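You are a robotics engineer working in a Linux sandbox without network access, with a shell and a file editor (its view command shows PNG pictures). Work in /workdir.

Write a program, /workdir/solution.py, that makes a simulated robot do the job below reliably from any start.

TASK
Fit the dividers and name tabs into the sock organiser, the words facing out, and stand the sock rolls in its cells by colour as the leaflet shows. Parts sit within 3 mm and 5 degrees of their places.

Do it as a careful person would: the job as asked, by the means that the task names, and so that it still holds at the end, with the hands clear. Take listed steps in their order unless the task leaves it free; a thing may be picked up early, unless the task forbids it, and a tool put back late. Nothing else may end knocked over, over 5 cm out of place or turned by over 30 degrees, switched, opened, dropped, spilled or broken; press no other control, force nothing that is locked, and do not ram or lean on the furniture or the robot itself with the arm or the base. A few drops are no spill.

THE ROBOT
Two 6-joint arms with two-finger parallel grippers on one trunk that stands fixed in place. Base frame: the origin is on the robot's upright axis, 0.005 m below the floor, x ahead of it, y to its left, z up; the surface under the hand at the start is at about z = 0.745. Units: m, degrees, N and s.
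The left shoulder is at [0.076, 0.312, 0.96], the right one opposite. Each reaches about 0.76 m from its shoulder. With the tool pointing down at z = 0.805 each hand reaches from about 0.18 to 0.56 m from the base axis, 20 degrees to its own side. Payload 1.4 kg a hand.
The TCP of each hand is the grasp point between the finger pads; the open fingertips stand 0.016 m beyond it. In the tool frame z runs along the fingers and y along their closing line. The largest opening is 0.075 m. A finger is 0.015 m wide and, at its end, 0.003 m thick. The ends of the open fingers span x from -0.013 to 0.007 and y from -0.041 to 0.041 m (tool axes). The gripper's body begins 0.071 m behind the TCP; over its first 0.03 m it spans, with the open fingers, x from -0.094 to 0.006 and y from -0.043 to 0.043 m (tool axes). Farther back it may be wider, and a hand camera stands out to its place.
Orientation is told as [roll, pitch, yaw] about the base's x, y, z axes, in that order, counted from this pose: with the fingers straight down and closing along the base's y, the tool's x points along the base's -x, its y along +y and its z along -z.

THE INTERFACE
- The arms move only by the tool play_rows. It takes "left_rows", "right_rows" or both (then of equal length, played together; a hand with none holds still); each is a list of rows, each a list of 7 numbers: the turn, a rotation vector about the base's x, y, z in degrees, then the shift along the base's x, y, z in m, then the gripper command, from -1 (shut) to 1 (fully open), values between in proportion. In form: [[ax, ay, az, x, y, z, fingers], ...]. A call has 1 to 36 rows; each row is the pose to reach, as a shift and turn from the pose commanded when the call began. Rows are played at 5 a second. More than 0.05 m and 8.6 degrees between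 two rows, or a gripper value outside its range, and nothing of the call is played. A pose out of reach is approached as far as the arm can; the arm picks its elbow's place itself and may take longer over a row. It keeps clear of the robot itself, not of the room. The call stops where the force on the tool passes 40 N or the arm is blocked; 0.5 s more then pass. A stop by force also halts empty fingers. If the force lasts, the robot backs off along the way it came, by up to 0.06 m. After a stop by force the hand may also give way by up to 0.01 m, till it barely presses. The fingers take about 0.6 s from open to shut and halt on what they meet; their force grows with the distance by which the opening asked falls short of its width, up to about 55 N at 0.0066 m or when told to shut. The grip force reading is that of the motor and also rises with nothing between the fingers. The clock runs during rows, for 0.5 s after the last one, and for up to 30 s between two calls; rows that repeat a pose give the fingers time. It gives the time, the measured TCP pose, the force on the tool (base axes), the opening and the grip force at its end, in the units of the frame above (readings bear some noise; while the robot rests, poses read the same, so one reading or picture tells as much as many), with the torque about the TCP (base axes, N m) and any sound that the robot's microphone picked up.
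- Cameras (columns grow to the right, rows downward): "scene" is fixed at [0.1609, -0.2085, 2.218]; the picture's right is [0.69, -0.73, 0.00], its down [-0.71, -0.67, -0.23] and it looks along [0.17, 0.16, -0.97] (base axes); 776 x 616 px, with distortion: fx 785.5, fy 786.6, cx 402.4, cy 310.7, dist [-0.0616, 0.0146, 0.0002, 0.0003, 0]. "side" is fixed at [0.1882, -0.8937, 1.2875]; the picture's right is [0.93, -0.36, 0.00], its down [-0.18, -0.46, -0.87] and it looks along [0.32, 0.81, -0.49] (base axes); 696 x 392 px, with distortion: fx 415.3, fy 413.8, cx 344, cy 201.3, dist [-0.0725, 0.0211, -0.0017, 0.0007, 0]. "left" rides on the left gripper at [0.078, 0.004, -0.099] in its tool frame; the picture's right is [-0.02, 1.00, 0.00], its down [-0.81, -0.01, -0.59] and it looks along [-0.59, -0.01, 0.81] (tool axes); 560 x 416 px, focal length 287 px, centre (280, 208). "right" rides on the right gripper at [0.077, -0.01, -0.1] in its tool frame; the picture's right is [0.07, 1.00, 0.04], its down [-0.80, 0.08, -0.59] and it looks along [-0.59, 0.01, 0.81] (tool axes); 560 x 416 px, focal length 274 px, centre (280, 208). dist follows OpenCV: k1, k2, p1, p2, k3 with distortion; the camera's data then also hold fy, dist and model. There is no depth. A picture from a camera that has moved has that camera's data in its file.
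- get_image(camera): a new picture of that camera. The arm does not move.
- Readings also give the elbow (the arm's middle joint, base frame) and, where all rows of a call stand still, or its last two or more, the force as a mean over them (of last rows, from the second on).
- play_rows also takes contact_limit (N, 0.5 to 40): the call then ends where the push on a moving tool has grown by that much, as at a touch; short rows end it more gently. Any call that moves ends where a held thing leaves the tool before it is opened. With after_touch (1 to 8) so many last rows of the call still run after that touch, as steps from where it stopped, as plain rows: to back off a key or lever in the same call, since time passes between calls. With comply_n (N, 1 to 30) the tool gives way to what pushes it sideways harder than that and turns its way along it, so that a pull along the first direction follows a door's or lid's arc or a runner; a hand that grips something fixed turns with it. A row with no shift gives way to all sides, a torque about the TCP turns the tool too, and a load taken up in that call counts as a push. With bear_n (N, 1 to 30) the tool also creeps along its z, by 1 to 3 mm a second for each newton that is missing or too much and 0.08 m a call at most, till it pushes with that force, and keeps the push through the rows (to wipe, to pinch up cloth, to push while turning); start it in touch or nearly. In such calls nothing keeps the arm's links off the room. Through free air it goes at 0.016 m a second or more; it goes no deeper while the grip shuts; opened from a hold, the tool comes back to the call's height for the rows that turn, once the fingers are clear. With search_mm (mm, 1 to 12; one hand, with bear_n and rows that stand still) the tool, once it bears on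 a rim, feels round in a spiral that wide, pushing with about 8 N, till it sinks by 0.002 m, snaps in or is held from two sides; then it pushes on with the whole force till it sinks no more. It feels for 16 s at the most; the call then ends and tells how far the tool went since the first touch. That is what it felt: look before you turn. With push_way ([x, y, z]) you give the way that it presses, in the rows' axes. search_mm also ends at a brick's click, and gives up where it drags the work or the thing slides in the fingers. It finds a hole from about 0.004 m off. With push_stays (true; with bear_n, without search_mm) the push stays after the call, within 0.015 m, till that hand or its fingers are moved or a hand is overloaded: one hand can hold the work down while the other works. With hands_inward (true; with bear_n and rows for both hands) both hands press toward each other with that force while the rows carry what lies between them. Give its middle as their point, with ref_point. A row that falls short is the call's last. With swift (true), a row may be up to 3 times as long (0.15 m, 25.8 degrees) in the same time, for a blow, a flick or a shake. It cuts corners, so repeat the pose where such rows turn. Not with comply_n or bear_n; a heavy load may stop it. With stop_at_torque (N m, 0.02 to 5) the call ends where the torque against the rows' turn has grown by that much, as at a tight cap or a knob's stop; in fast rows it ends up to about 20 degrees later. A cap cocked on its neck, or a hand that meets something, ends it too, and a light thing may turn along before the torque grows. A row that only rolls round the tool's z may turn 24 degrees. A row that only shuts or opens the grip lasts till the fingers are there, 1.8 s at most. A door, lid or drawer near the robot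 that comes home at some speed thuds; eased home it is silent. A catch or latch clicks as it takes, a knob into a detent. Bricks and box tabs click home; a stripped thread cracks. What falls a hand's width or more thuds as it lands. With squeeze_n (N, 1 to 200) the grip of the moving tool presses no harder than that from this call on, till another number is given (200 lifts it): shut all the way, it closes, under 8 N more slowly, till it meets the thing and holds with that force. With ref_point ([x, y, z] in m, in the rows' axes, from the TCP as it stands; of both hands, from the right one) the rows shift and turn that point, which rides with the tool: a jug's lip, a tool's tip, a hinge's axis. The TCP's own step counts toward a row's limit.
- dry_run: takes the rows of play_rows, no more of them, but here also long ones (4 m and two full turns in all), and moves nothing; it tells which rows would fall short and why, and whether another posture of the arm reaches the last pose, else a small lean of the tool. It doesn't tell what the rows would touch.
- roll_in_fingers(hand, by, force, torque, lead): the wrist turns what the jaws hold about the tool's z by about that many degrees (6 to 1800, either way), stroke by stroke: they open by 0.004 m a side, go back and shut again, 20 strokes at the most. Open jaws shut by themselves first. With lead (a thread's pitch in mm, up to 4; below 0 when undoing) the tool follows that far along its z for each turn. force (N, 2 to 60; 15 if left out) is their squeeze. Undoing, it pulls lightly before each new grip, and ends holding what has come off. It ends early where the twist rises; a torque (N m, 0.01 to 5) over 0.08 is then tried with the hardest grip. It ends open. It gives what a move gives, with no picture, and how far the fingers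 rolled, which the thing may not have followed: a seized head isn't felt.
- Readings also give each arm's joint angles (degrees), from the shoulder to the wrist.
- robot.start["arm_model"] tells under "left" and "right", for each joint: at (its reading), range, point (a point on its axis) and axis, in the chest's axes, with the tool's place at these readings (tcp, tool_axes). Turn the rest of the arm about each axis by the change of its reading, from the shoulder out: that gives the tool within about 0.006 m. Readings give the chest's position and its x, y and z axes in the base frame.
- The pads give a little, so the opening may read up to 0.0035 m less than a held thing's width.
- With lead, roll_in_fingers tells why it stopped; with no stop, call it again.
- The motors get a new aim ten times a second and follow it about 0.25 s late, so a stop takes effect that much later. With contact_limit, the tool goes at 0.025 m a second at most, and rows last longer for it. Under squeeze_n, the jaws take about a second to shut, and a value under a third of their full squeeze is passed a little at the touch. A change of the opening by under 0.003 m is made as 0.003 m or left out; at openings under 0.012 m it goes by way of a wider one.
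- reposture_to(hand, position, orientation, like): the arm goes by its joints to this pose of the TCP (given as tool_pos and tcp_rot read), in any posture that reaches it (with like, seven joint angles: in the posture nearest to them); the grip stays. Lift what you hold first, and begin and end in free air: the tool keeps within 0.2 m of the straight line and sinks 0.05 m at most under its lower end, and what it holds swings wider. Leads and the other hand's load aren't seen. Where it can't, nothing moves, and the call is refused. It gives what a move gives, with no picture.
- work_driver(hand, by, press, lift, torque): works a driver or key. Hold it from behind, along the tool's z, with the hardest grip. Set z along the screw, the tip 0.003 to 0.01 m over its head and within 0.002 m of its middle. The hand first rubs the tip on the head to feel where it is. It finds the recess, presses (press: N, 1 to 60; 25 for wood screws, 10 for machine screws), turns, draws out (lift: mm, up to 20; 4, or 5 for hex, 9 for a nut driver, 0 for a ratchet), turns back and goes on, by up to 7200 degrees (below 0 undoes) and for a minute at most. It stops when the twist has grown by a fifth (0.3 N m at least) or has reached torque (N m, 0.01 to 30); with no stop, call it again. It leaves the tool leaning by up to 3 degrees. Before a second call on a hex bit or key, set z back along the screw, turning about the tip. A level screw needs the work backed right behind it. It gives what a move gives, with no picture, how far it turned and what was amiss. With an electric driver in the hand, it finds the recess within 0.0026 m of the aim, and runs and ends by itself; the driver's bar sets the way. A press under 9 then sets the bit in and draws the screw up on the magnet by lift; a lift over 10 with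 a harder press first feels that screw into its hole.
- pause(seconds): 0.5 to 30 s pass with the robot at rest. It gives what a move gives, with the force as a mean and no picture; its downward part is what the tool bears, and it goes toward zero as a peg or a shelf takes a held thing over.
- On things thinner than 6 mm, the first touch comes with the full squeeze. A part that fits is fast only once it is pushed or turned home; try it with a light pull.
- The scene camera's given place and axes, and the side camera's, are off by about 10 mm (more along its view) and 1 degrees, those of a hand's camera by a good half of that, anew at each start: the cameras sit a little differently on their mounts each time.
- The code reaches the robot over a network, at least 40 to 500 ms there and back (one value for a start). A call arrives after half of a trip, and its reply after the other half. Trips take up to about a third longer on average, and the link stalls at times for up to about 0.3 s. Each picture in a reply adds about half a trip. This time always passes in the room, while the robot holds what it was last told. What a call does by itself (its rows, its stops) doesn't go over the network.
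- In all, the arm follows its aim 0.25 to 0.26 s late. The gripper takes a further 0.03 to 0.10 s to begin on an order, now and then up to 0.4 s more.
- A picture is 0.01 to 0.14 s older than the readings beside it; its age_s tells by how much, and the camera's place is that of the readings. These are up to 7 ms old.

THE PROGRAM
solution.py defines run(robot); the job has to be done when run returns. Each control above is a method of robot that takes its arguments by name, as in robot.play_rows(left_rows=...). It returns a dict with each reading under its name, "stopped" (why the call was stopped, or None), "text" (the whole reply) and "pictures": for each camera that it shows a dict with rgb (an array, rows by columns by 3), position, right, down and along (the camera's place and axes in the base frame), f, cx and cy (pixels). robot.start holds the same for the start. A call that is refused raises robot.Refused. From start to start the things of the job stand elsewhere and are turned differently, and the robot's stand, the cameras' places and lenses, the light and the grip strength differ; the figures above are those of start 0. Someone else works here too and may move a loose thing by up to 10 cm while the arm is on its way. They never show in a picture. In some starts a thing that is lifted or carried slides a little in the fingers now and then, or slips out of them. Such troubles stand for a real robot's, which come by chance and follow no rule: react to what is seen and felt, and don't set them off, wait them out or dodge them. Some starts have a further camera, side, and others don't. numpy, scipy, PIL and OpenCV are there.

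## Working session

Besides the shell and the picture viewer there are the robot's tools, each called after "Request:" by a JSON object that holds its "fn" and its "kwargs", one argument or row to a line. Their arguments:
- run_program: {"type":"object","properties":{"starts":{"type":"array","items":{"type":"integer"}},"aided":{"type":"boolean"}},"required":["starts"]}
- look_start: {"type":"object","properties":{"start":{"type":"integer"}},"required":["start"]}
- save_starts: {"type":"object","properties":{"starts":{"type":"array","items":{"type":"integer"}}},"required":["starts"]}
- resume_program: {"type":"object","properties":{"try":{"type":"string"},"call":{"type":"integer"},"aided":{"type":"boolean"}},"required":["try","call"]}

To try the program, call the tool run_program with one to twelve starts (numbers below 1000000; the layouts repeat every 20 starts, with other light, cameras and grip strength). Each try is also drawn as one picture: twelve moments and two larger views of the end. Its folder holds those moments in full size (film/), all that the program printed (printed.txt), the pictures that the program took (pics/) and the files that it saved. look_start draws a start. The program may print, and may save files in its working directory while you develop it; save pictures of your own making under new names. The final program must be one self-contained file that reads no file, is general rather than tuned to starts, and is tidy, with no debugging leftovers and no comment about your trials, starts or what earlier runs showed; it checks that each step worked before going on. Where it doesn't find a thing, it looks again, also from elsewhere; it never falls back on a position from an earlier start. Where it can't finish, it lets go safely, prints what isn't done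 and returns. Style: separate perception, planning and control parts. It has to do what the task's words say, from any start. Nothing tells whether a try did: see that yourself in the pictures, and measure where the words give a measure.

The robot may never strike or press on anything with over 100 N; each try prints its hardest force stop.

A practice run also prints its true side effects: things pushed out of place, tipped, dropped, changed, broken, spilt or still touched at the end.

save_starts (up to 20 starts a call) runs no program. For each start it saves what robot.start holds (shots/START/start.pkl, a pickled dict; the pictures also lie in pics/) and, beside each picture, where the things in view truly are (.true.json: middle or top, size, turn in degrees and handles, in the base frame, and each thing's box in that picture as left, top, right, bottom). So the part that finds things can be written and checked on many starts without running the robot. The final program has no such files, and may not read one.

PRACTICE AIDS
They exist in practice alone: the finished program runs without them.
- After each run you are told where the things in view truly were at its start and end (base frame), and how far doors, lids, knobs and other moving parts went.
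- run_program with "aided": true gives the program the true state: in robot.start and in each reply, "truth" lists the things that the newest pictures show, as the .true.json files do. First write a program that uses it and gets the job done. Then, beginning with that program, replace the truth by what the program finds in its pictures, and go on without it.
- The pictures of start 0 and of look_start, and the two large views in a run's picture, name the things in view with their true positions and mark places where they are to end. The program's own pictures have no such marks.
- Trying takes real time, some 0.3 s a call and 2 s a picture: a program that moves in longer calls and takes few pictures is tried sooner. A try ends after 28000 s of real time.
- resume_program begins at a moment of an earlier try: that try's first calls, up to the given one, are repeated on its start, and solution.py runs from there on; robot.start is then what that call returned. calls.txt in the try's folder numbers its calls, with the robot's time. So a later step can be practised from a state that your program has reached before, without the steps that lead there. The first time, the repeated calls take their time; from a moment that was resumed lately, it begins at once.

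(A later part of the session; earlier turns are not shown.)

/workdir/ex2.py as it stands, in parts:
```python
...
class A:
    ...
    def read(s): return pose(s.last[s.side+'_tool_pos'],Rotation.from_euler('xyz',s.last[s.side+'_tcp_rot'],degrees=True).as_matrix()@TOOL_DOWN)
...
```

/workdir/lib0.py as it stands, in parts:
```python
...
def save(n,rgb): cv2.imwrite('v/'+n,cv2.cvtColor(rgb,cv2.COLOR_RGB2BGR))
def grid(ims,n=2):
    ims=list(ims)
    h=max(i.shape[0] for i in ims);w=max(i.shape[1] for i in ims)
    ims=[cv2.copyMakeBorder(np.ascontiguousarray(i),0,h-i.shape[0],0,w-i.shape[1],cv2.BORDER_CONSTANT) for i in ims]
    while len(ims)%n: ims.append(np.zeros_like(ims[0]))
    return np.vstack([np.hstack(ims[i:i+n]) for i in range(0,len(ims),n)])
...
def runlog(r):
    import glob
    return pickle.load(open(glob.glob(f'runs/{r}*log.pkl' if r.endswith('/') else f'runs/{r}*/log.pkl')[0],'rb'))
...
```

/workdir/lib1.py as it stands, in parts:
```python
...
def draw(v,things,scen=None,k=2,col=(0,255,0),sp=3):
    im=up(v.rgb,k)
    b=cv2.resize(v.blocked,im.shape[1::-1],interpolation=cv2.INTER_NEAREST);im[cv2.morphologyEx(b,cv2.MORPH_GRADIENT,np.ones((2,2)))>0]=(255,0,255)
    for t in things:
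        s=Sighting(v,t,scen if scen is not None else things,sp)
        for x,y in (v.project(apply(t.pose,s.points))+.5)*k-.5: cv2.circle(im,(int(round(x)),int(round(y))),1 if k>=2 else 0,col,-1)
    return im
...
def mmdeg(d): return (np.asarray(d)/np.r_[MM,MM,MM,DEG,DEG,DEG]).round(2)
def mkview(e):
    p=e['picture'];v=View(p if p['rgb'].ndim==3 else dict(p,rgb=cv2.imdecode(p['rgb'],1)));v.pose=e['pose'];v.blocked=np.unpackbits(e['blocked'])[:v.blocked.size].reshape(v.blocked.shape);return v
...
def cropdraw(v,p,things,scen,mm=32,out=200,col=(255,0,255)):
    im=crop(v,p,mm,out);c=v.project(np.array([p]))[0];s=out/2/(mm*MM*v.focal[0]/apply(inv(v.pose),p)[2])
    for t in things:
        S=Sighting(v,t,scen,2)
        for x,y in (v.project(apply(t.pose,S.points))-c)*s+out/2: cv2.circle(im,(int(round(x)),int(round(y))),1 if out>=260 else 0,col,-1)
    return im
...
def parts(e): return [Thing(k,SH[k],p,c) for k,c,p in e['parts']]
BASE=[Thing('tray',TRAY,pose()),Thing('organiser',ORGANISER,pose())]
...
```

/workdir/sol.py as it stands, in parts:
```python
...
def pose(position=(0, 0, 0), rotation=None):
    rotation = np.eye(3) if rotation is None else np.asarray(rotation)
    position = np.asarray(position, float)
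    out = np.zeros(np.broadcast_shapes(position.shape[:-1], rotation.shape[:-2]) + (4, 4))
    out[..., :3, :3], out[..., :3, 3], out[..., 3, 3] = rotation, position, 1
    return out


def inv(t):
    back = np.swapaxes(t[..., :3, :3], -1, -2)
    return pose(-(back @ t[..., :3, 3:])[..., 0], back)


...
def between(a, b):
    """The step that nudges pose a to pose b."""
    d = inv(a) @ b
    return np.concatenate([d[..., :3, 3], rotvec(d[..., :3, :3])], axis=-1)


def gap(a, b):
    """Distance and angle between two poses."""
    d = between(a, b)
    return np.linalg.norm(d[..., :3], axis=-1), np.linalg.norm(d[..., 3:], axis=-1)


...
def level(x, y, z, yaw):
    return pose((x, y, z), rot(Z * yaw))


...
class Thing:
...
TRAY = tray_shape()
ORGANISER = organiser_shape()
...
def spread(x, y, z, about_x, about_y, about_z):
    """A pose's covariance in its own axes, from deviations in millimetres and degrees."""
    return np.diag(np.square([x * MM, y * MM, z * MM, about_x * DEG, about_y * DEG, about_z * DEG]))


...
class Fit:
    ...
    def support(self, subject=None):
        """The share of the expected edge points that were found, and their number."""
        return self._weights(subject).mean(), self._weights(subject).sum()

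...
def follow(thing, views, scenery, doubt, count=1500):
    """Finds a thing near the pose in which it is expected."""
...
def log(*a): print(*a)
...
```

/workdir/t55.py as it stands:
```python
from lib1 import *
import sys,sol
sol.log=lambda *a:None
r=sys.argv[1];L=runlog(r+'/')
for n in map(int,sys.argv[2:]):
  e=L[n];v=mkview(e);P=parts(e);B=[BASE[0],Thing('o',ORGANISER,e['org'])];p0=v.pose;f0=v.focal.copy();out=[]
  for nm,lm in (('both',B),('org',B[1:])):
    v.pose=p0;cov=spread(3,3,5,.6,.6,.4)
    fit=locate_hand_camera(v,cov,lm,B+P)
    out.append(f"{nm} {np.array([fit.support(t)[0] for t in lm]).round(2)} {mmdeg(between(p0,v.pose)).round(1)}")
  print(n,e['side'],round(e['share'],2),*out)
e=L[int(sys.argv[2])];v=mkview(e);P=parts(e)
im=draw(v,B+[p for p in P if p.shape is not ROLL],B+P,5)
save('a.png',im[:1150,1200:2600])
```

View /workdir/v/a.png

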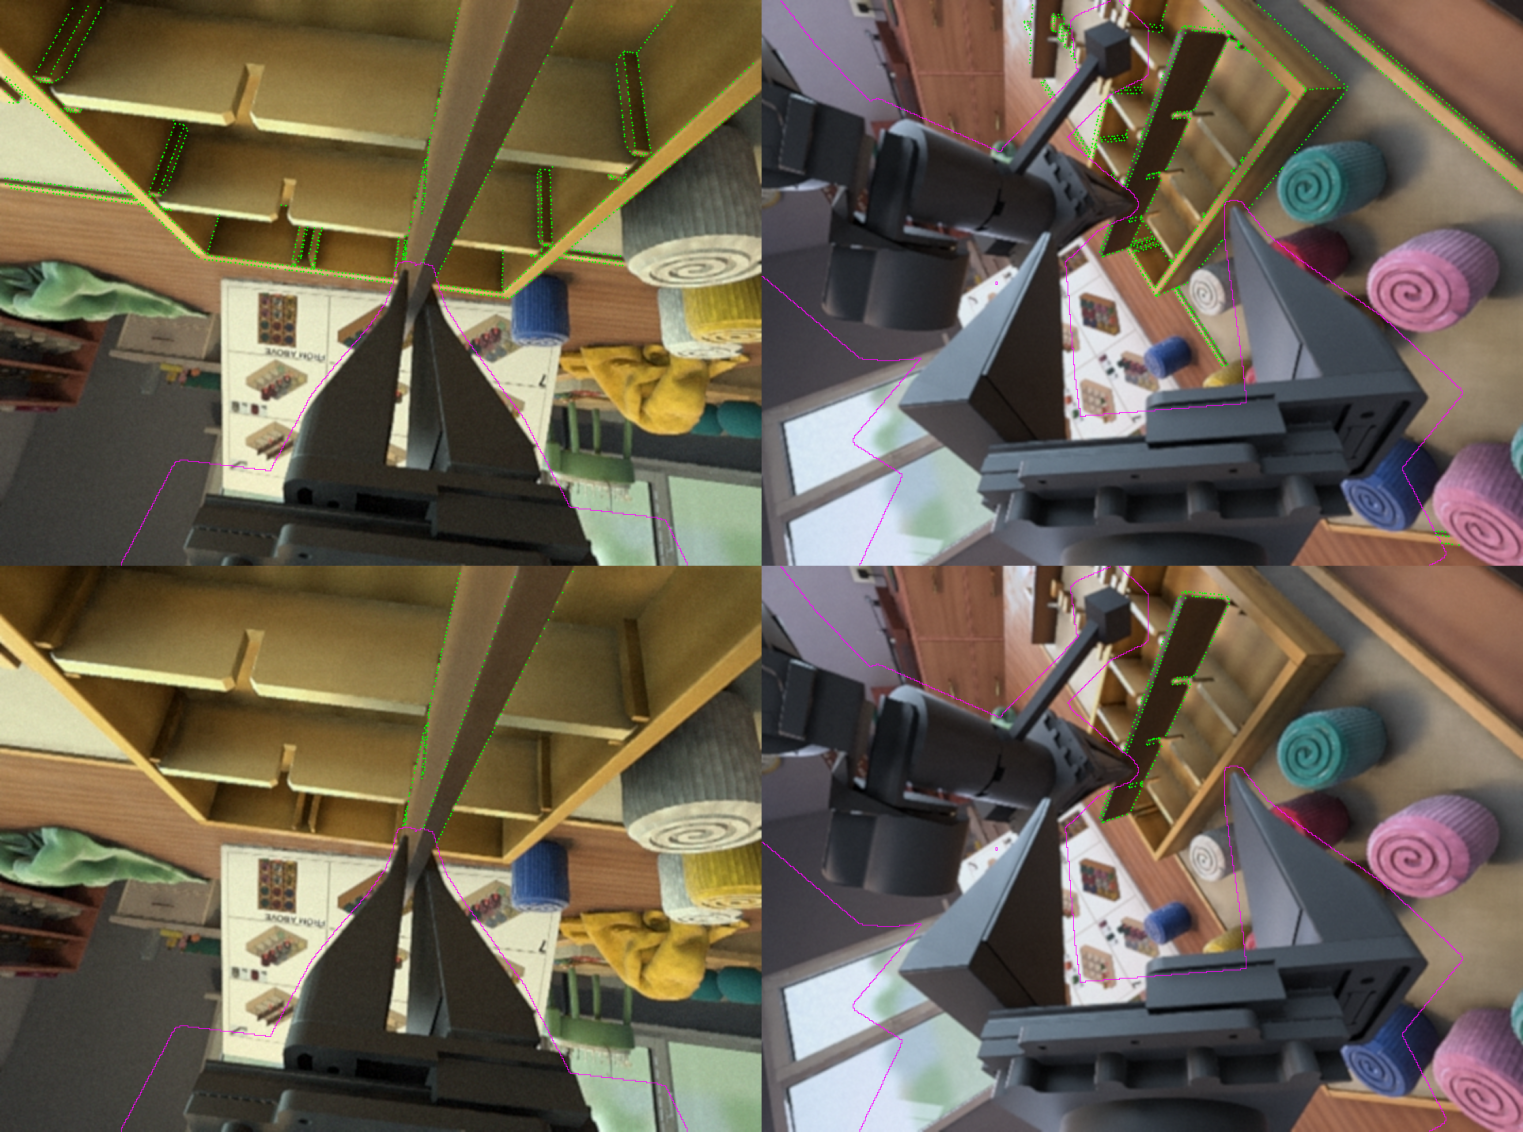

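```bash
cd /workdir && sed -i 's/im\[:1150,1200:2600\]/im[:900,1500:2700]/' t55.py && python3 t55.py 019_start120 83 0 1 2 3 4 5 6 7 8 9; head -30 runs/019_start120/printed.txt | cut -c1-150
```

```text
83 left 0.51 both [0.58 0.46] [ 0.   0.2 -0.1  0.  -0.  -0. ] org [0.5] [-3.3  1.7 -2.   0.1  0.4  0.2]
0 left 0.55 both [0.54 0.56] [-0.  0.  0.  0.  0.  0.] org [0.56] [ 0.2 -0.6 -0.1 -0.1 -0.  -0.1]
1 left 0.41 both [0.37 0.44] [ 0. -0. -0. -0.  0. -0.] org [0.46] [ 1.  -0.  -0.3  0.  -0.2  0.1]
2 left 0.45 both [0.43 0.45] [-0.  0. -0.  0.  0. -0.] org [0.45] [-0.6 -0.8 -0.2 -0.2  0.1  0. ]
      look 0 left 0.55 563 [  0.54 174.31   0.56 388.52] [19.13 -8.2  14.03  0.39  0.84  2.65]
      look 1 left 0.41 442 [  0.37 176.2    0.44 265.67] [-0.59 -1.79 -6.29  0.45  0.27  0.29]
      look 2 left 0.45 280 [  0.43  72.7    0.45 207.4 ] [ 7.56 -0.12 -2.54  0.37  0.03 -0.48]
      look 4 left 0.52 528 [  0.33 103.52   0.61 424.24] [ 0.33  2.27 -0.33  0.42  0.18 -0.05]
      look 5 left 0.43 393 [  0.38 113.07   0.45 279.74] [ 1.58  0.38  0.73  0.16 -0.1  -0.19]
      look 6 left 0.57 496 [  0.67 136.33   0.53 359.74] [ 0.72  0.92 -1.08  0.3  -0.25 -0.05]
      look 7 left 0.46 528 [  0.5  207.05   0.43 320.48] [ 0.24  0.47  0.73 -0.04  0.18 -0.03]
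      look 8 left 0.46 492 [  0.44 188.6    0.47 303.74] [-0.83  1.37 -0.36  0.2   0.05  0.22]
      look 9 right 0.61 758 [  0.65 263.     0.6  495.45] [ -2.33 -20.8   -2.72   1.26   0.35   2.5 ]
      look 10 right 0.42 439 [  0.37 133.77   0.44 305.09] [  4.21  -5.3  -10.72   0.62  -0.69  -0.74]
      look 11 right 0.54 860 [  0.51 369.24   0.56 490.81] [-4.28  3.08  0.97 -0.12  0.1   0.21]
      look 13 right 0.45 445 [  0.27  60.26   0.5  384.68] [ 2.48 -0.95  0.65  0.12 -0.04 -0.12]
      look 14 right 0.55 646 [  0.57 286.92   0.53 359.53] [-0.95  0.83  0.89  0.11  0.06 -0.01]
      look 15 right 0.44 530 [  0.47 135.45   0.43 394.24] [-0.92  0.49  0.79  0.11  0.16  0.08]
      look 16 right 0.5 552 [  0.52 184.16   0.49 367.76] [ 0.43  0.04 -0.02  0.05  0.11 -0.03]
      look 17 right 0.55 624 [  0.6  330.3    0.5  293.24] [ 0.81  0.26 -0.34 -0.14  0.3   0.04]
      look 19 left 0.51 310 [  0.63 196.56   0.38 113.34] [ 0.38  0.02  0.71 -0.25 -0.08 -0.13]
      look 20 left 0.45 187 [  0.45 186.81   0.     0.  ] [-0.4  -0.92  0.07  0.13 -0.05  0.07]
   lead 0.78 [ 52. 264.  30.]
   lead 0.6 [ 20. 362.  30.]
   lead 0.57 [130. 250.  30.]
   lead 0.46 [-108.  352.   30.]
   lead 0.45 [-108.  242.   30.]
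   lead 0.41 [-28. 246.  30.]
   lead 0.36 [-102.  156.   30.]
   lead 0.36 [ 44. 154.  30.]
   lead 0.32 [202. 288.  30.]
   lead 0.27 [-44. 186.  30.]
   lead 0.25 [240. 170.  30.]
   lead 0.24 [-42. 380.  30.]Traceback (most recent call last):
  File "/workdir/t55.py", line 11, in <module>
    print(n,e['side'],round(e['share'],2),*out)
            ~^^^^^^^^
KeyError: 'side'
```

```bash
cd /workdir && python3 t55.py 019_start120 83
```

```text
83 left 0.51 both [0.58 0.46] [ 0.   0.2 -0.1  0.  -0.  -0. ] org [0.5] [-3.3  1.7 -2.   0.1  0.4  0.2]
```

View /workdir/v/a.png

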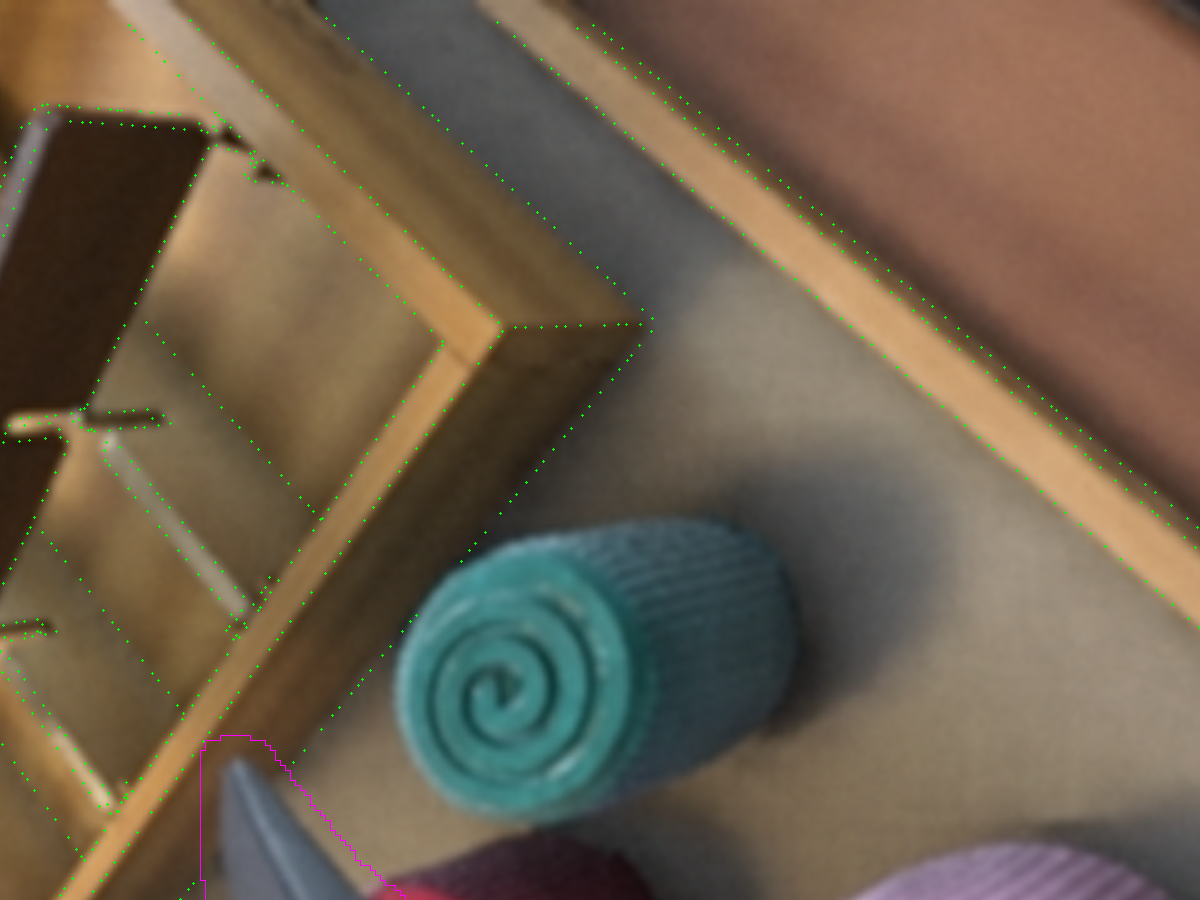

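```bash
cd /workdir && sed -n 48,135p src/h_space.py; grep -n "def room" -A12 src/b_kin.py
```

```text
        """Which of the eyes have a free line of sight to a point."""
        along = target + unit(eyes - target)[..., None, :] * np.arange(3, 150, 2)[:, None] * MM
        return np.all(self.height(along) < along[..., 2], axis=-1)


@functools.cache
def finger_points():
    """Points on both shut fingers, close together near their ends, and the way that each goes as they open."""
    fine, coarse = FINGERS[1].skin(0.004), FINGERS[1].skin(0.009)
    one = np.concatenate([fine[fine[:, 2] > -0.02], coarse[coarse[:, 2] <= -0.02]])
    return np.concatenate([one, one * (1, -1, 1)]), np.repeat([Y / 2, -Y / 2], len(one), axis=0)


def body_points(seat):
    """Points on the palm and the camera, in the tool's axes."""
    return np.concatenate([PALM.skin(0.018), apply(seat, LENS.skin(0.01)), np.linspace((0, 0, -0.12), seat[:3, 3], 8)])


def arm_balls(frames):
    """Centres of balls of 55 mm radius that together cover an arm and its hand."""
    at = [frame[..., :3, 3] for frame in frames]
    forearm, motor = (frames[2] @ (0.06, 0, 0.06, 1))[..., :3], (frames[3] @ (0.07, 0, -0.074, 1))[..., :3]
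    links = [np.linspace(a, b, n, axis=-2) for a, b, n in ((at[1], at[2], 6), (forearm, at[3], 5), (at[4], motor, 2))]
    hand = np.array([(-50, 0, -150), (55, 0, -110), (-70, 25, -75), (-70, -25, -75), (-10, 25, -35), (-10, -25, -35)]) * MM
    return np.concatenate(links + [carried(frames[6], hand)], axis=-2)


def to_shelf(points):
    """How far points in the base frame are from the shelf that carries the arms."""
    low, high = SHELF.bounds[0]
    return np.maximum(low - points, points - high).max(axis=-1)


class Space:
    """The room that one arm has among the things, the robot's shelf and the other arm.

    The leaflet and other things stand beyond the tray, so the tool passes FRONT only straight toward a part.
    Parts may be unfound or moved, so hands cruise above the height of the tallest.
    """

    LEAST_ROOM = 2.5 * DEG
    FRONT = 0.2

    def __init__(self, calibration, ground, others=np.zeros((0, 3))):
        self.calibration, self.ground, self.others = calibration, ground, cKDTree(others)
        self.cruise = 0.078 + 2.5 * calibration.doubt

    def finger_clearance(self, tools, opening, headroom=1.5 * MM):
        shut, outward = finger_points()
        return self.ground.clearance(carried(tools, shut + np.multiply.outer(opening, outward)), headroom).min(axis=-1)

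    def body_clearance(self, tools, headroom=1.5 * MM):
        """The palm's and the camera's least distance from anything, less an allowance for their rough shapes."""
        points = carried(tools, body_points(self.calibration.seat))
        by_base = apply(inv(self.calibration.base), points)
        to_stem = np.hypot(*np.moveaxis(by_base[..., :2] - self.calibration.kinematics.foot[:2], -1, 0)) - 0.06
        to_front = np.maximum(tools[..., 0, 3:], self.FRONT + 0.02) + 0.05 - points[..., 0]
        around = [self.ground.clearance(points, headroom + 5 * MM), to_shelf(by_base) - 6 * MM, to_stem - 6 * MM, to_front]
        return np.min(around, axis=(0, -1)) - 4 * MM

    def arm_clearance(self, q, load=np.zeros((0, 3))):
        """The least distance of this arm, and of its load's points, from the other arm."""
        frames = self.calibration.frames(q)
        balls = np.concatenate([arm_balls(frames), carried(frames[6], load[::8])], axis=-2)
        return self.others.query(balls)[0].min(axis=-1) - 0.115

    def clearance(self, q, opening, load=np.zeros((0, 3)), headroom=10 * MM):
        tools = self.calibration.tool(q)
        of_load = self.ground.clearance(carried(tools, load), headroom).min(axis=-1, initial=1.0)
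        return np.min([self.finger_clearance(tools, opening, headroom), self.body_clearance(tools, headroom), of_load,
                       self.arm_clearance(q, load), self.FRONT + 0.035 - tools[..., 0, 3]], axis=0)

    def gate(self, tool):
        """The pose from which a tool goes straight out to one beyond the front, or None if there is no need."""
        if tool[0, 3] < self.FRONT + 0.01:
            return None
        inward = (apply(self.calibration.base, self.calibration.kinematics.foot) - tool[:3, 3]) * (1, 1, 0)
        return shifted(tool, inward / inward[0] * (self.FRONT - tool[0, 3]) + 0.015 * Z)

    def lowest(self, tools, load=np.zeros((0, 3))):
        """The height of the lowest point of an open hand and of its load."""
        shut, outward = finger_points()
        points = np.concatenate([(shut + WIDEST * outward)[::9], body_points(self.calibration.seat)[::3], load[::3]])
        return carried(tools, points)[..., 2].min(axis=-1)

    def is_easy(self, q):
        """Which postures keep well away from the joints' limits and from the robot's trunk."""
        kinematics = self.calibration.kinematics
59:    def room(self, q):
60-        """The angle left to the nearest joint limit, or (counted at a third) to full stretch."""
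61-        to_limit = np.minimum(q - self.limits[:, 0], self.limits[:, 1] - q).min(axis=-1)
62-        return np.minimum(to_limit, (q[..., 2] + np.arctan2(self.links[2, 0], self.links[2, 2])) / 3)
63-
64-
```

```bash
cd /workdir && awk '/^== green name tab/{c++} c>=3&&c<=5' runs/019_start120/printed.txt | grep -v "stage\|lead\|pinned\|settle" | grep -v "^      look" | head -50 | cut -c1-170
```

```text
== green name tab before the right column t 744.6 109.72 cpu 155
plan green name tab 2.14 floor 2.54 right hand [ -86. -391.   16.] [-136.  -67.   44.] costs [1.3  0.41] open [34.6 34.6] tilt [17.  9.] drop 0
      track 0 1.3 0.3 [ 0.49 35.02] [-2.64  1.53  0.09 -0.02 -0.05  1.82]
      track 1 1.6 0.44 [ 0.58 40.42] [-2.17  1.51 -0.18 -0.51 -2.56  2.75]
   shut 0.0152 20.6 [1.6 0.3]
!! organiser moved [ 4.05 28.27 -0.    0.    0.   -0.12]
      track 0 2.0 0.38 [ 0.59 34.02  0.35  8.16] [ 2.11 -0.22 -0.6  -0.07 -1.38 -0.03]
      track 1 2.6 0.43 [ 0.66 34.74  0.5  12.43] [ 2.24 -0.2  -1.07 -0.34 -3.51  0.02]
      track 2 2.2 0.44 [ 0.65 35.76  0.52 13.48] [ 2.21 -0.37 -0.98 -0.8  -3.55  0.31]
   load True [-2.52 -3.21  3.71  0.48  3.37 -0.07] 0.0144
   leave [  inf 32.03 14.6  -0.  ]
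      track 0 1.5 0.46 [ 0.54 30.1 ] [ 0.22 -2.84  1.47  0.61  0.3  -0.75]
      track 1 1.3 0.59 [ 0.59 21.95] [ -7.85  -0.4   11.05   0.01 -15.47  -0.15]
      track 2 0.4 0.3 [ 0.47 21.03] [ 1.11 -2.49 19.48  0.21 -3.19 -3.09]
   load True [-0.25  2.82 -1.5  -0.61 -0.3   0.75] 0.0144
   leave [  inf  3.68 14.6   0.  ]
Setback: the green name tab can't be set down as it now sits in the fingers.
Setback: the green name tab can't be set down as it now sits in the fingers.
!! gone yellow name tab [  21. -368.    9.]
   tints pink:-37/0.33 blue:-131/0.48 red:-17/0.54 white:-31/0.14 white:-14/0.17 teal:-168/0.45 yellow:35/0.55 pink:-37/0.34 teal:-168/0.46 yellow:35/0.58 blue:-130/0.45 
   tints green:130/0.35 orange:20/0.61
   tints pink:-37/0.33 blue:-131/0.48 red:-17/0.54 white:-31/0.14 white:-14/0.17 teal:-168/0.45 yellow:35/0.55 pink:-37/0.34 teal:-168/0.46 yellow:35/0.58 blue:-130/0.45 
   tints green:130/0.35 orange:20/0.61
!! gone green name tab [-124. -383.   12.]
   tints pink:-37/0.33 blue:-131/0.48 red:-17/0.54 white:-31/0.14 white:-14/0.17 teal:-168/0.45 yellow:35/0.55 pink:-37/0.34 teal:-168/0.46 yellow:35/0.58 blue:-130/0.45 
   tints green:123/0.37 orange:20/0.61
== green name tab before the right column t 1052.7 115.18 cpu 307
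plan green name tab 3.58 floor 1.71 right hand [-124. -382.   12.] [-132.  -38.   44.] costs [2.29 0.61] open [20.6 34.6] tilt [31. 20.] drop 0
      track 0 3.4 0.35 [ 0.66 74.8 ] [-0.68  0.07  0.05 -0.38  0.33 -0.03]
      track 1 4.1 0.48 [ 0.79 91.11] [-0.39 -0.87  0.67 -2.    1.14  0.98]
   shut 0.0144 22.4 [ 0.7 -0.1]
      track 0 2.5 0.38 [ 0.73 46.65  0.24  8.23] [ 0.66 -0.16 -0.99 -0.33  0.13  0.07]
      track 1 2.5 0.39 [ 0.74 48.76  0.32 10.47] [ 1.24 -0.25 -1.72 -0.49  0.4   0.02]
      track 2 2.2 0.4 [ 0.74 49.56  0.36 12.07] [ 1.5  -0.44 -2.09 -0.89  0.46  0.25]
   load True [-2.28 -3.24  4.17  0.7  -0.32 -0.06] 0.0144
   leave [  inf  6.52 14.6  -0.  ]
      track 0 0.1 0.36 [ 0.36 30.27] [ 0.18 -0.67  1.1   0.17  0.51 -0.21]
      track 1 0.2 0.4 [ 0.4  33.11] [-2.36 -0.15  4.32 -0.1  -0.35 -0.29]
      track 2 0.9 0.47 [ 0.52 39.53] [ 0.02 -1.81 11.71 -0.84 17.15 -3.67]
   load True [  3.31   2.09 -11.18   0.84 -17.15   3.67] 0.0144
   leave [ 2.45 12.22 23.6   0.  ]
      track 0 1.2 0.43 [ 0.48 37.65] [-0.22 -0.11 -0.05 -0.16 -0.36 -0.04]
      track 1 2.9 0.72 [ 0.77 45.6 ] [  0.51  -0.16  -6.19   0.15 -17.69   0.65]
   load True [ 1.39  0.17  6.06 -0.15 17.69 -0.65] 0.0144
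   leave [ 1.96 11.47 23.6   3.  ]
      track 0 3.3 0.63 [ 0.76 47.81] [ 0.07 -0.02 -0.    0.3  -0.09  0.38]
      track 1 3.1 0.64 [ 0.78 50.41] [ 0.08 -0.06 -0.02  0.43 -0.1   0.61]
   load True [-0.07  0.02  0.   -0.3   0.09 -0.38] 0.0144
   leave [ 1.94  0.25 23.6   3.  ]
      track 0 4.4 0.46 [ 0.77 84.02] [ 1.01 -0.83  0.04 -0.12 -0.03 -2.15]
```

```bash
cd /workdir && awk '/^== green name tab/{c++} c>=3&&c<=4' runs/019_start120/printed.txt | grep "^      look" | awk '$2<174 || $2>219' | cut -c1-150; cat > t56.py <<'E'
from lib1 import *
import sys,sol
r=sys.argv[1];L=runlog(r+'/');ims=[]
for n in map(int,sys.argv[2:]):
  e=L[n];v=mkview(e);P=parts(e);B=[BASE[0],Thing('o',ORGANISER,e['org'])]
  ims.append(draw(v,B,B+P,3)[:720,140:1540])
save('a.png',grid(ims,1))
E
python3 t56.py 019_start120 221
```

```text
      look 168 right 0.58 409 [  0.58 408.94   0.     0.  ] [-0.4   0.17  0.63 -0.05 -0.08 -0.07]
      look 170 right 0.4 290 [  0.34 106.2    0.44 183.55] [ 3.03  1.67 -2.41  0.14  0.11  0.12]
      look 171 left 0.36 364 [  0.36 240.59   0.37 123.34] [-1.27 -0.37 -2.37  0.05  0.06 -0.14]
      look 173 right 0.17 138 [  0.17 137.74   0.     0.  ] [ 2.9  -1.57 -0.29  0.08  0.04  0.08]
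      look 220 right 0.2 188 [  0.2  187.01   0.09   1.08] [ 2.56 -1.94  0.74  0.1   0.18 -0.04]
      look 221 right 0.41 338 [  0.51 113.39   0.37 224.22] [ 3.1   0.68 -2.66 -0.1   0.13  0.16]
      look 223 left 0.32 351 [  0.34 280.88   0.26  70.23] [ 1.56 -1.76 -3.84  0.32 -0.24 -0.02]
      look 225 right 0.17 162 [  0.18 162.12   0.02   0.12] [ 2.73 -2.08  0.63  0.09  0.19  0.04]
      look 227 right 0.26 296 [  0.26 283.67   0.37  12.42] [ 3.09 -1.9  -0.22 -0.01  0.04 -0.08]
      look 229 right 0.16 136 [  0.16 135.62   0.1    0.31] [ 2.77 -1.84  0.78  0.03  0.08  0.02]
      look 231 right 0.16 131 [  0.16 130.5    0.02   0.2 ] [ 2.09 -2.24  0.39  0.05  0.22 -0.04]
```

View /workdir/v/a.png

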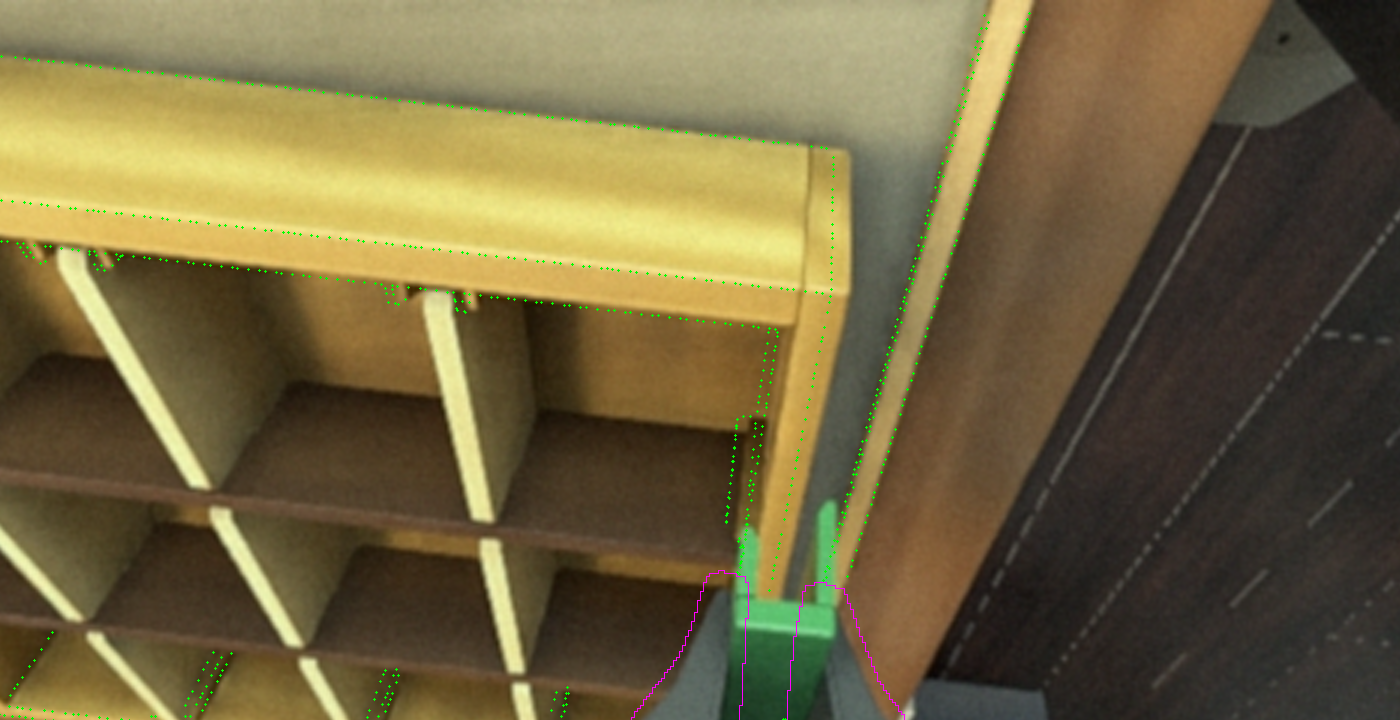

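```bash
cd /workdir && cat > t57.py <<'E'
from lib1 import *
import sys,sol
sol.log=lambda *a:None
for f in sorted(glob.glob('runs/01[3-9]_*/log.pkl')):
  r=f.split('/')[1]
  try: L=runlog(r+'/')
  except Exception as x: print(r,'unreadable');continue
  S=[n for n,e in enumerate(L) if 'side' not in e and 'org' in e]
  if not S: continue
  out=[]
  for n in (S[0],S[-1]):
    e=L[n];v=mkview(e);t=Thing('tray',TRAY,pose());o=Thing('o',ORGANISER,e['org'])
    fit=follow(t,[v],[o],spread(40,40,.05,.01,.01,5),8000);out.append(f"{n} {fit.support()[0]:.2f} {mmdeg(between(pose(),t.pose))[[0,1,5]]} org {mmdeg(between(pose(),o.pose))[[0,1,5]].round(1)}")
  print(r,*out)
E
python3 t57.py; python3 - <<'E'
import json,glob
for f in glob.glob('/workdir/shots/0/pics/*scene.true.json'):
    d=json.load(open(f));print([ (t['name']) for t in (d if isinstance(d,list) else d['things'])])
E
```

```text
['sock organiser', 'short divider', 'short divider', 'short divider', 'long divider', 'long divider', 'yellow name tab', 'orange name tab', 'green name tab', 'yellow sock roll', 'yellow sock roll', 'blue sock roll', 'blue sock roll', 'white sock roll', 'white sock roll', 'red sock roll']Traceback (most recent call last):
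  File "/workdir/t57.py", line 4, in <module>
    for f in sorted(glob.glob('runs/01[3-9]_*/log.pkl')):
                    ^^^^
NameError: name 'glob' is not defined. Did you forget to import 'glob'?
```

```bash
cd /workdir && sed -i 's/^import sys,sol/import sys,sol,glob/' t57.py && python3 t57.py; grep -h "organiser moved" runs/01*/printed.txt | awk '{gsub(/[\[\]]/," "); if ($4*$4+$5*$5>25) print}' | head
```

```text
017_start17 10 0.72 [-0.05  0.06 -0.  ] org [0. 0. 0.] 217 0.74 [-0.31 -0.01 -0.05] org [0. 0. 0.]
017_start2 8 0.71 [-0.05  0.   -0.  ] org [0. 0. 0.] 426 0.76 [ 0.08 -0.04  0.01] org [-0.2 -0.  -0. ]
018_start103 6 0.68 [-0.01  0.06  0.01] org [0. 0. 0.] 250 0.76 [ 0.04 -0.06  0.  ] org [0. 0. 0.]
018_start105 2 0.73 [0.01 0.02 0.01] org [0. 0. 0.] 256 0.76 [ 0.02  0.06 -0.  ] org [0. 0. 0.]
018_start106 3 0.73 [-0.06 -0.01  0.02] org [0. 0. 0.] 254 0.78 [-0.11 -0.13 -0.04] org [0. 0. 0.]
019_start120 3 0.69 [ 0.08 -0.   -0.01] org [0. 0. 0.] 298 0.69 [ 4.72 28.13 -0.13] org [ 4.7 28.3 -0. ]
019_start121 2 0.70 [-0.06 -0.06  0.02] org [0. 0. 0.] 218 0.75 [ 0.12 -0.11 -0.  ] org [-16.9 -25.3   0.9]
019_start123 6 0.65 [-0.05 -0.07 -0.01] org [0. 0. 0.] 222 0.70 [-0.14 -0.06 -0.  ] org [0. 0. 0.]
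019_start124 2 0.66 [-0.01  0.02 -0.  ] org [0. 0. 0.] 339 0.74 [-0.03  0.09 -0.04] org [-0.  -0.8 -0.2]
019_start127 7 0.65 [-0.08 -0.04  0.  ] org [0. 0. 0.] 208 0.71 [-0.17 -0.05 -0.02] org [0. 0. 0.]
019_start131 2 0.69 [-0.01 -0.12  0.  ] org [0. 0. 0.] 315 0.73 [-0.11 -0.1  -0.03] org [-0.3  0.2 -0. ]
!! organiser moved   4.05 28.27 -0.    0.    0.   -0.12 
!! organiser moved  -3.28e+13 -1.19e+11 -1.70e+08  2.99e-14  1.04e-16 -4.61e-17 
!! organiser moved  -16.94 -25.31  -0.     0.     0.     0.87 
```

```bash
cd /workdir && cat > t58.py <<'E'
import re,glob,numpy as np
num=lambda s:np.array(re.findall(r'-?\d+\.?\d*(?:e[-+]\d+)?|inf',s),float)
free=[]
for f in sorted(glob.glob('runs/01[6-9]_*/printed.txt')):
    out=[]
    for b in open(f).read().split('\n== ')[1:]:
        L=[l.strip() for l in b.split('\n')]
        if 'divider' not in L[0]:
            for a,l in zip(L,L[1:]):
                if a.startswith('settle') and l.startswith('stage'): free.append(num(l)[:2])
            continue
        s='';on=False
        for a,l in zip(L,L[1:]):
            on|=l.startswith('shut')
            if on and l.startswith('!! held'): s+=' %.0f'%num(l)[2]
        out.append(L[0][0]+s)
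    print(f.split('/')[1],' | '.join(out))
free=np.array(free);print(np.percentile(free,[10,50,90],axis=0))
E
python3 t58.py; awk '/^== long divider/{c++} c==1' runs/019_start124/printed.txt | grep -v "look\|track" | head -40 | cut -c1-120
```

```text
016_start0 
016_start1 
016_start2 
016_start3 
017_start17 s | s | s | l | l
017_start2 s | s | s | l | l | l
018_start100 
018_start101 
018_start103 s | s | s | l | l
018_start104 
018_start105 s | s | s 34 | l | l
018_start106 s | s | s | l | l
018_start107 
018_start108 
019_start120 s | s | s | s | s | l 39 39 39 39 41 41 7 | l | l 38 39 41 43 39 41 11 11 10 11 11 11 10 13 10 9 | l
019_start121 s | s | s | l | l
019_start123 s 39 35 37 37 36 34 | s | s | s | s | s | l | l 19 | l
019_start124 s | s | s 34 40 37 35 38 40 | s 19 20 20 20 20 19 | s | l | l
019_start127 s | s | s | l | l
019_start131 s 13 | s 10 10 38 40 33 33 30 34 34 | s | s | s | l | l | l | l
[[ 0.3 -1.6]
 [ 0.7 -0.2]
 [ 1.5  1.6]]
== long divider in the left grooves t 610.3 107.98 cpu 116
plan long divider 1.03 floor 1.09 right hand [  -0. -333.   22.] [ 0. 34. 30.] costs [0.17 0.24] open [25. 25.] tilt [29
   settle 1 [ 0.1 -0.8] [ 0.8 -0.2  0.7]
   stage [ 0.2 -0.9] [1.7, -0.3, 2.5]
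   stage [ 0.3 -0.5] [1.0, 0.1, 1.3]
   stage [ 1.  -0.1] [-0.3, 0.0, 0.8]
   settle 0 [ 1.  -0.1] [ 0.8 -0.2  0.7]
   shut 0.0041 49.7 [ 1.2 -0.9]
   load True [-0.98  0.54  0.48 -0.06  0.1   0.05] 0.0041
   leave [ 0.24  1.79 25.   -0.  ]
   settle 4 [0.6 1. ] [1.1 0.4 0.9]
   load True [ 0.19  0.31 -0.83 -0.2   0.01 -0.08] 0.0041
   leave [ 0.24  1.22 25.   -0.  ]
   settle 0 [0.9 0.4] [1.1 0.4 0.9]
   stage [1.  1.5] [1.1, 0.0, -0.3]
   stage [ 0.3 -1.4] [1.9, 2.2, 1.0]
   stage [0.8 0. ] [0.8, 0.5, 1.5]
   stage [ 0.7 -0.1] [-0.5, 0.0, 0.6]
   stage [ 0.5 -0.2] [-0.3, -0.1, 3.0]
   settle 0 [ 0.5 -0.2] [1.1 0.4 0.9]
   placed True [-0.32  0.35 -0.24 -0.24 -0.18  0.08]
```

```bash
cd /workdir && for p in "123 1" "124 3" "131 1" "131 2"; do set -- $p; awk -v k=$2 '/^== short divider/{c++} c==k' runs/019_start$1/printed.txt | grep -v "settle\|stage\|leave\|track 2" | head -17 | sed 's/  */ /g' | cut -c1-125; done
```

```text
== short divider in the far grooves t 140.8 65.5 cpu 62
plan short divider 2.39 floor 1.25 left hand [ -0. -207. 22.] [67. 0. 30.] costs [0.79 0.61] open [14. 25.] tilt [40. 39.] dr
 look 39 left 0.52 504 [ 0.59 291.91 0.44 211.66] [-0.23 0.94 -0.47 -0.02 -0.21 -0.21]
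 track 0 6.1 0.73 [ 0.73 183.99] [-1.03 0.01 0.49 0.05 0.21 -0.08]
 track 1 6.2 0.79 [ 0.79 199.58] [-4.41 0.04 1.68 -0.01 1.12 -0.12]
 shut 0.004 53.8 [ 0.4 -1.2]
 look 40 left 0.57 548 [ 0.47 14.08 0.58 534.01] [ 0.14 0.4 -2.5 0.16 0.31 -0.04]
 track 0 2.5 0.6 [ 0.6 59.01] [-0.48 0.18 0.81 -0.16 -0.66 0.01]
 track 1 4.2 0.82 [ 0.82 84.08] [-3.47 -1.21 4.29 0.58 -7.17 1.02]
 load True [ 2.18 0.53 -2.98 -0.39 7.07 -0.82] 0.004
 look 41 left 0.56 557 [ 0.52 25.37 0.56 531.63] [-0.26 0.39 0.16 0.08 0.03 -0.06]
 track 0 4.3 0.77 [ 0.77 77.99] [-0.48 -0.57 0.12 0.13 -0.27 0.31]
 track 1 3.9 0.78 [ 0.78 79.97] [-0.74 -0.59 0.64 0.12 -0.87 0.3 ]
 load True [ 0.63 0.7 -0.12 -0.13 0.21 -0.25] 0.004
!! held up [0.5 7.4] 38.64568058001043
 look 42 left 0.57 567 [ 0.53 27.67 0.57 539.45] [-0.09 0.2 0.09 0.08 0.06 -0.04]
 track 0 3.6 0.75 [ 0.75 58.66] [-0.01 0.07 0.18 0.03 -0.03 0.08]
== short divider in the near grooves t 323.6 22.12 cpu 94
plan short divider 0.62 floor 0.9 right hand [ -0. -165. 23.] [-67. 0. 30.] costs [0.13 0.16] open [25. 25.] tilt [10. 9.] dr
 look 61 right 0.5 587 [ 0.5 309.55 0.5 277.89] [ 0.98 0.29 0.2 -0.06 -0.38 0.28]
 track 0 6.6 0.74 [ 0.74 213.61] [-0.26 -0.3 0.25 -0.59 0.26 -0.01]
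 track 1 6.2 0.77 [ 0.77 219.24] [-1.57 -0.28 1.54 -0.62 1.21 -0.01]
 shut 0.0041 49.5 [ 0. -1.5]
 look 62 right 0.47 290 [ 0.65 26.18 0.46 263.82] [ 0.28 -0.01 -0.25 0.07 0.07 0.11]
 look 63 left 0.62 534 [ 0.65 193.28 0.6 341. ] [-0.91 0.67 0. -0.02 0.04 0.15]
 track 0 6.0 0.59 [ 0.58 112.61 0.6 74.03] [ 0.01 -0.83 0.2 -0.73 0.67 0.09]
 track 1 4.0 0.55 [ 0.53 103.12 0.57 70.57] [ 0.73 -0.95 -0.17 -0.55 1.53 0.32]
 load True [-0.34 0.52 -0.11 0.83 -0.75 -0.12] 0.0041
 look 64 right 0.46 290 [ 0.69 25.45 0.45 264.72] [ 0.09 0.22 -0.31 0.03 0.06 0.01]
 look 65 left 0.63 533 [ 0.65 192.64 0.61 340.24] [-0.84 0.59 -0.01 0.01 0.05 0.09]
 track 0 6.1 0.6 [ 0.61 119.13 0.57 67.83] [-0.09 -0.37 0.07 0.06 0.33 0.01]
 track 1 3.9 0.55 [ 0.55 105.85 0.54 63.67] [ 0.78 -0.52 -0.41 0.2 1.32 0.25]
 load True [-0.01 0.19 0.25 -0.02 -0.36 0.02] 0.0041
!! held up [0.3 9.2] 34.38480797213372
== short divider in the far grooves t 165.1 59.43 cpu 83
plan short divider 7.36 floor 2.46 right hand [ -0. -207. 22.] [67. 0. 30.] costs [0.37 5.82] open [25. 25.] tilt [59. 60.] d
 look 54 right 0.49 295 [ 0.54 144.77 0.45 149.95] [-0.81 -0.34 -0.16 -0.31 -0.12 0.37]
 track 0 1.2 0.44 [ 0.44 83.62] [-0.43 -0.54 -0.14 0.1 -0.27 -0.08]
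 track 1 0.9 0.44 [ 0.44 84.69] [ 0.36 -0.5 -0.28 0.28 -0.39 -0.14]
 shut 0.0038 57.3 [0.3 0.2]
 look 55 right 0.39 389 [ 0. 0. 0.39 389.02] [-0.75 -2.39 -2.78 0.2 -0.22 0.06]
 track 0 2.5 0.61 [ 0.61 56.38] [-1.27 0.1 0.07 0.4 0.84 -0.49]
 track 1 2.9 0.68 [ 0.68 69.24] [-1.52 0.41 6.45 0.41 3.52 -0.47]
 load True [-0.85 1.19 -6.25 -0.57 -3.67 0.33] 0.0038
 look 56 right 0.44 449 [ 0. 0. 0.44 448.52] [-1.72 -0.9 -0.42 0.11 0.2 0.2 ]
 track 0 3.0 0.64 [ 0.64 66.86] [-2.25 1.51 -0.28 -0.21 0.34 -0.06]
 track 1 2.9 0.68 [ 0.68 69.13] [-2.74 1.57 -0.1 -0.17 -0.57 -0.1 ]
 load True [ 1.76 -0.28 -0.23 0.46 -0.44 0.06] 0.0038
!! held up [ 1.8 13. ] 13.043198388184893
 look 57 right 0.45 461 [ 0. 0. 0.45 460.62] [-1.8 0.46 -1.65 -0.07 0.05 -0.25]
 track 0 3.1 0.65 [ 0.65 65.11] [-1.08 1.28 -0.28 0.36 0.16 0.15]
== short divider in the far grooves t 301.8 2.5 cpu 89
plan short divider 3.45 floor 2.85 left hand [69. -4. 36.] [67. 0. 30.] costs [1.42 0.92] open [25. 25.] tilt [49. 50.] drop 
 look 59 left 0.45 506 [ 0.24 2.63 0.45 503.51] [ 0.49 0.27 3.5 -0.04 -0.3 -0.06]
 track 0 2.0 0.53 [ 0.53 59.74] [-0.71 0.33 -0.16 -0.35 -0.02 -0.2 ]
 track 1 1.7 0.55 [ 0.55 57.67] [-0.82 0.15 -0.42 -1.07 0.05 -0.24]
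 shut 0.0038 56.7 [ 0.5 -1.7]
 look 60 left 0.42 462 [ 0. 0. 0.42 462.3 ] [-0.34 -0.69 2.53 0.03 -0.17 -0.09]
 track 0 2.2 0.63 [ 0.63 36.58] [-0.59 0.04 0.64 0.17 -0.3 0.19]
 track 1 4.2 0.84 [ 0.84 77.29] [ 3.96 -0.21 9.58 -0.18 -1.14 0.68]
 load True [ -3.46 0.67 -11.32 0.05 1.12 -0.73] 0.0038
 look 61 left 0.48 487 [ 0.24 2.93 0.48 483.86] [ 0.2 -0.61 -1.87 0.09 0.08 -0.07]
 track 0 4.9 0.86 [ 0.86 78.02] [ 0.31 0.39 -0.17 -0.16 0.2 -0.18]
 load True [-1.51 -0.71 0.8 0.18 -0.28 0.26] 0.0038
!! held up [ 0.7 10. ] 9.984272753096462
 look 62 left 0.45 464 [ 0.16 1.1 0.45 462.71] [ 0.19 -0.43 -1.66 0.03 0.07 0. ]
 track 0 4.5 0.81 [ 0.81 74.83] [-0.83 -0.47 -0.23 -0.01 0.23 0.19]
 track 1 4.0 0.82 [ 0.82 74.19] [-0.94 -0.49 0.28 -0.03 0.47 0.21]
```

```bash
cd /workdir && sed -n 135,204p src/h_space.py; cat > t59.py <<'E'
from lib1 import *
import sys,sol
sol.log=lambda *a:None
r=sys.argv[1];n=int(sys.argv[2]);L=runlog(r+'/');e=L[n];V=[mkview(L[n]),mkview(L[n+1])]
P=parts(L[n+2]);B=[BASE[0],Thing('o',ORGANISER,e['org'])]
t=min(P,key=lambda p:gap(p.pose,e['tool'])[0]);t.pose=e['tool']@inv(L[n+2]['tool'])@t.pose;p0=t.pose
print(t,mmdeg(between(level(0,0,0,np.pi/2),p0)))
ims=[cropdraw(v,p0[:3,3],[t,B[1]],B+P,110,700,(0,255,0)) for v in V]
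save('a.png',grid(ims,2))
E
python3 t59.py 019_start124 64
```

```text
        kinematics = self.calibration.kinematics
        outward = q[:, 0] * np.sign(kinematics.foot[1])
        over_shelf = np.all(to_shelf(arm_balls(kinematics.frames(q))[:, 6:13]) > 0.04, axis=1)
        return (kinematics.room(q) > self.LEAST_ROOM) & (q[:, 1] > -25 * DEG) & (outward > -78 * DEG) & over_shelf

    def _toll(self, a, b, ends, opening, load):
        """What it costs that the straight way between two postures is tight or low; less is asked near the route's ends."""
        q = np.linspace(a, b, int(np.abs(b - a).max() / DEG / 1.5) + 2)
        tools = self.calibration.tool(q)
        distances, angles = gap(ends[:, None], tools)
        aside = np.linalg.norm(tools[:, :2, 3] - ends[:, None, :2, 3], axis=-1) + 0.05 * angles
        wanted = np.minimum((self.lowest(ends, load)[:, None] + aside - 0.01).min(axis=0), self.cruise)
        share = np.clip((distances + 0.1 * angles).min(axis=0) / 0.05, 0, 1)
        q, margin = q[share > 0.25], share[share > 0.25] * 0.016
        safety = (self.clearance(q, opening, load, margin[:, None]) / margin).min() if len(q) else 1
        return 6 * max(1 - safety, 0) + 100 * max((wanted - self.lowest(tools, load)).max(), 0) if safety > 0.3 else np.inf

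    def _waypoints(self, start, goal, rng):
        lifts = lattice([0, 0.03, 0.07], [0], [0.015, 0.045, 0.09])
        lifted, room = self.calibration.joints(shifted(self.calibration.tool(np.array([start, goal]))[:, None], lifts))
        raises = np.radians([(0, -up, fold, (up - fold) / 2, 0, 0) for up, fold in ((4, 0), (8, 0), (4, -10), (14, 2), (25, 10))])
        raised = np.linspace(start, goal, 3)[:, None] + raises
        aloft = [q * (1, 0, 0, 0, 0, 1) + np.radians([0, 5, -15, -20, 0, 0]) for q in (start, goal)]
        q = np.concatenate([lifted[room > 0], *raised, aloft, np.linspace(start, goal, 30) + rng.normal(size=(30, 6)) * 15 * DEG])
        return q[self.is_easy(q)]

    def route(self, start, goal, opening, load, rng):
        """Joint vectors that lead freely to the goal, or None. Links between waypoints are checked only as they are needed."""
        if self.arm_clearance(goal, load) < 0:
            return None
        ends, between_them = self.calibration.tool(np.array([start, goal])), self._waypoints(start, goal, rng)
        nodes = np.vstack([start, goal, between_them[self.clearance(between_them, opening, load) > 2 * MM]])
        costs = np.abs(nodes[:, None] - nodes).max(axis=-1) + 0.15
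        checked, best = set(), (np.inf, None)
        while len(checked) < (150 if best[1] is None else 25):
            totals, previous = dijkstra(costs, indices=1, return_predecessors=True)
            if totals[0] >= best[0] - 0.1:
                break
            path = [0]
            while path[-1] != 1:
                path.append(previous[path[-1]])
            for a, b in zip(path, path[1:]):
                if frozenset((a, b)) not in checked:
                    checked.add(frozenset((a, b)))
                    costs[[a, b], [b, a]] += self._toll(nodes[a], nodes[b], ends, opening, load)
            best = min(best, (costs[path[:-1], path[1:]].sum(), nodes[path[1:]]), key=lambda option: option[0])
        return best[1]

    def viewpoints(self, target, distances, rng, count=3000):
        """Postures, and their cameras' poses, that show a point in the free part of the picture."""
        rise, around = np.arcsin(rng.uniform(0.45, 1, count)), rng.uniform(0, 2 * np.pi, count)
        turns = (rot(around[:, None] * Z) @ rot(-(np.pi / 2 + rise)[:, None] * Y)
                 @ rot(rng.uniform(0, 2 * np.pi, (count, 1)) * Z))
        cameras = pose(target - turns[:, :, 2] * rng.uniform(*distances, (count, 1)), turns @ rot(-rng.uniform(14, 22, (count, 1)) * DEG * X))
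        tools = cameras @ inv(self.calibration.seat)
        q, room = self.calibration.joints(tools)
        usable = (room > 2 * self.LEAST_ROOM) & self.is_easy(q) & (abs(q[:, 4]) < 55 * DEG)
        usable &= (self.lowest(tools) > self.cruise) & self.ground.open_to(cameras[:, :3, 3], target)
        return q[usable], cameras[usable]

    def first_clear(self, q, opening, margin):
        """The first of the postures that keeps this far from everything."""
        for first in range(0, len(q), 40):
            batch = q[first:first + 40]
            clear = self.clearance(batch, opening, headroom=margin) > margin
            if clear.any():
                return batch[clear.argmax()]
        return None


short divider [-0.72 67.3  83.53  0.23  0.47  0.02]
```

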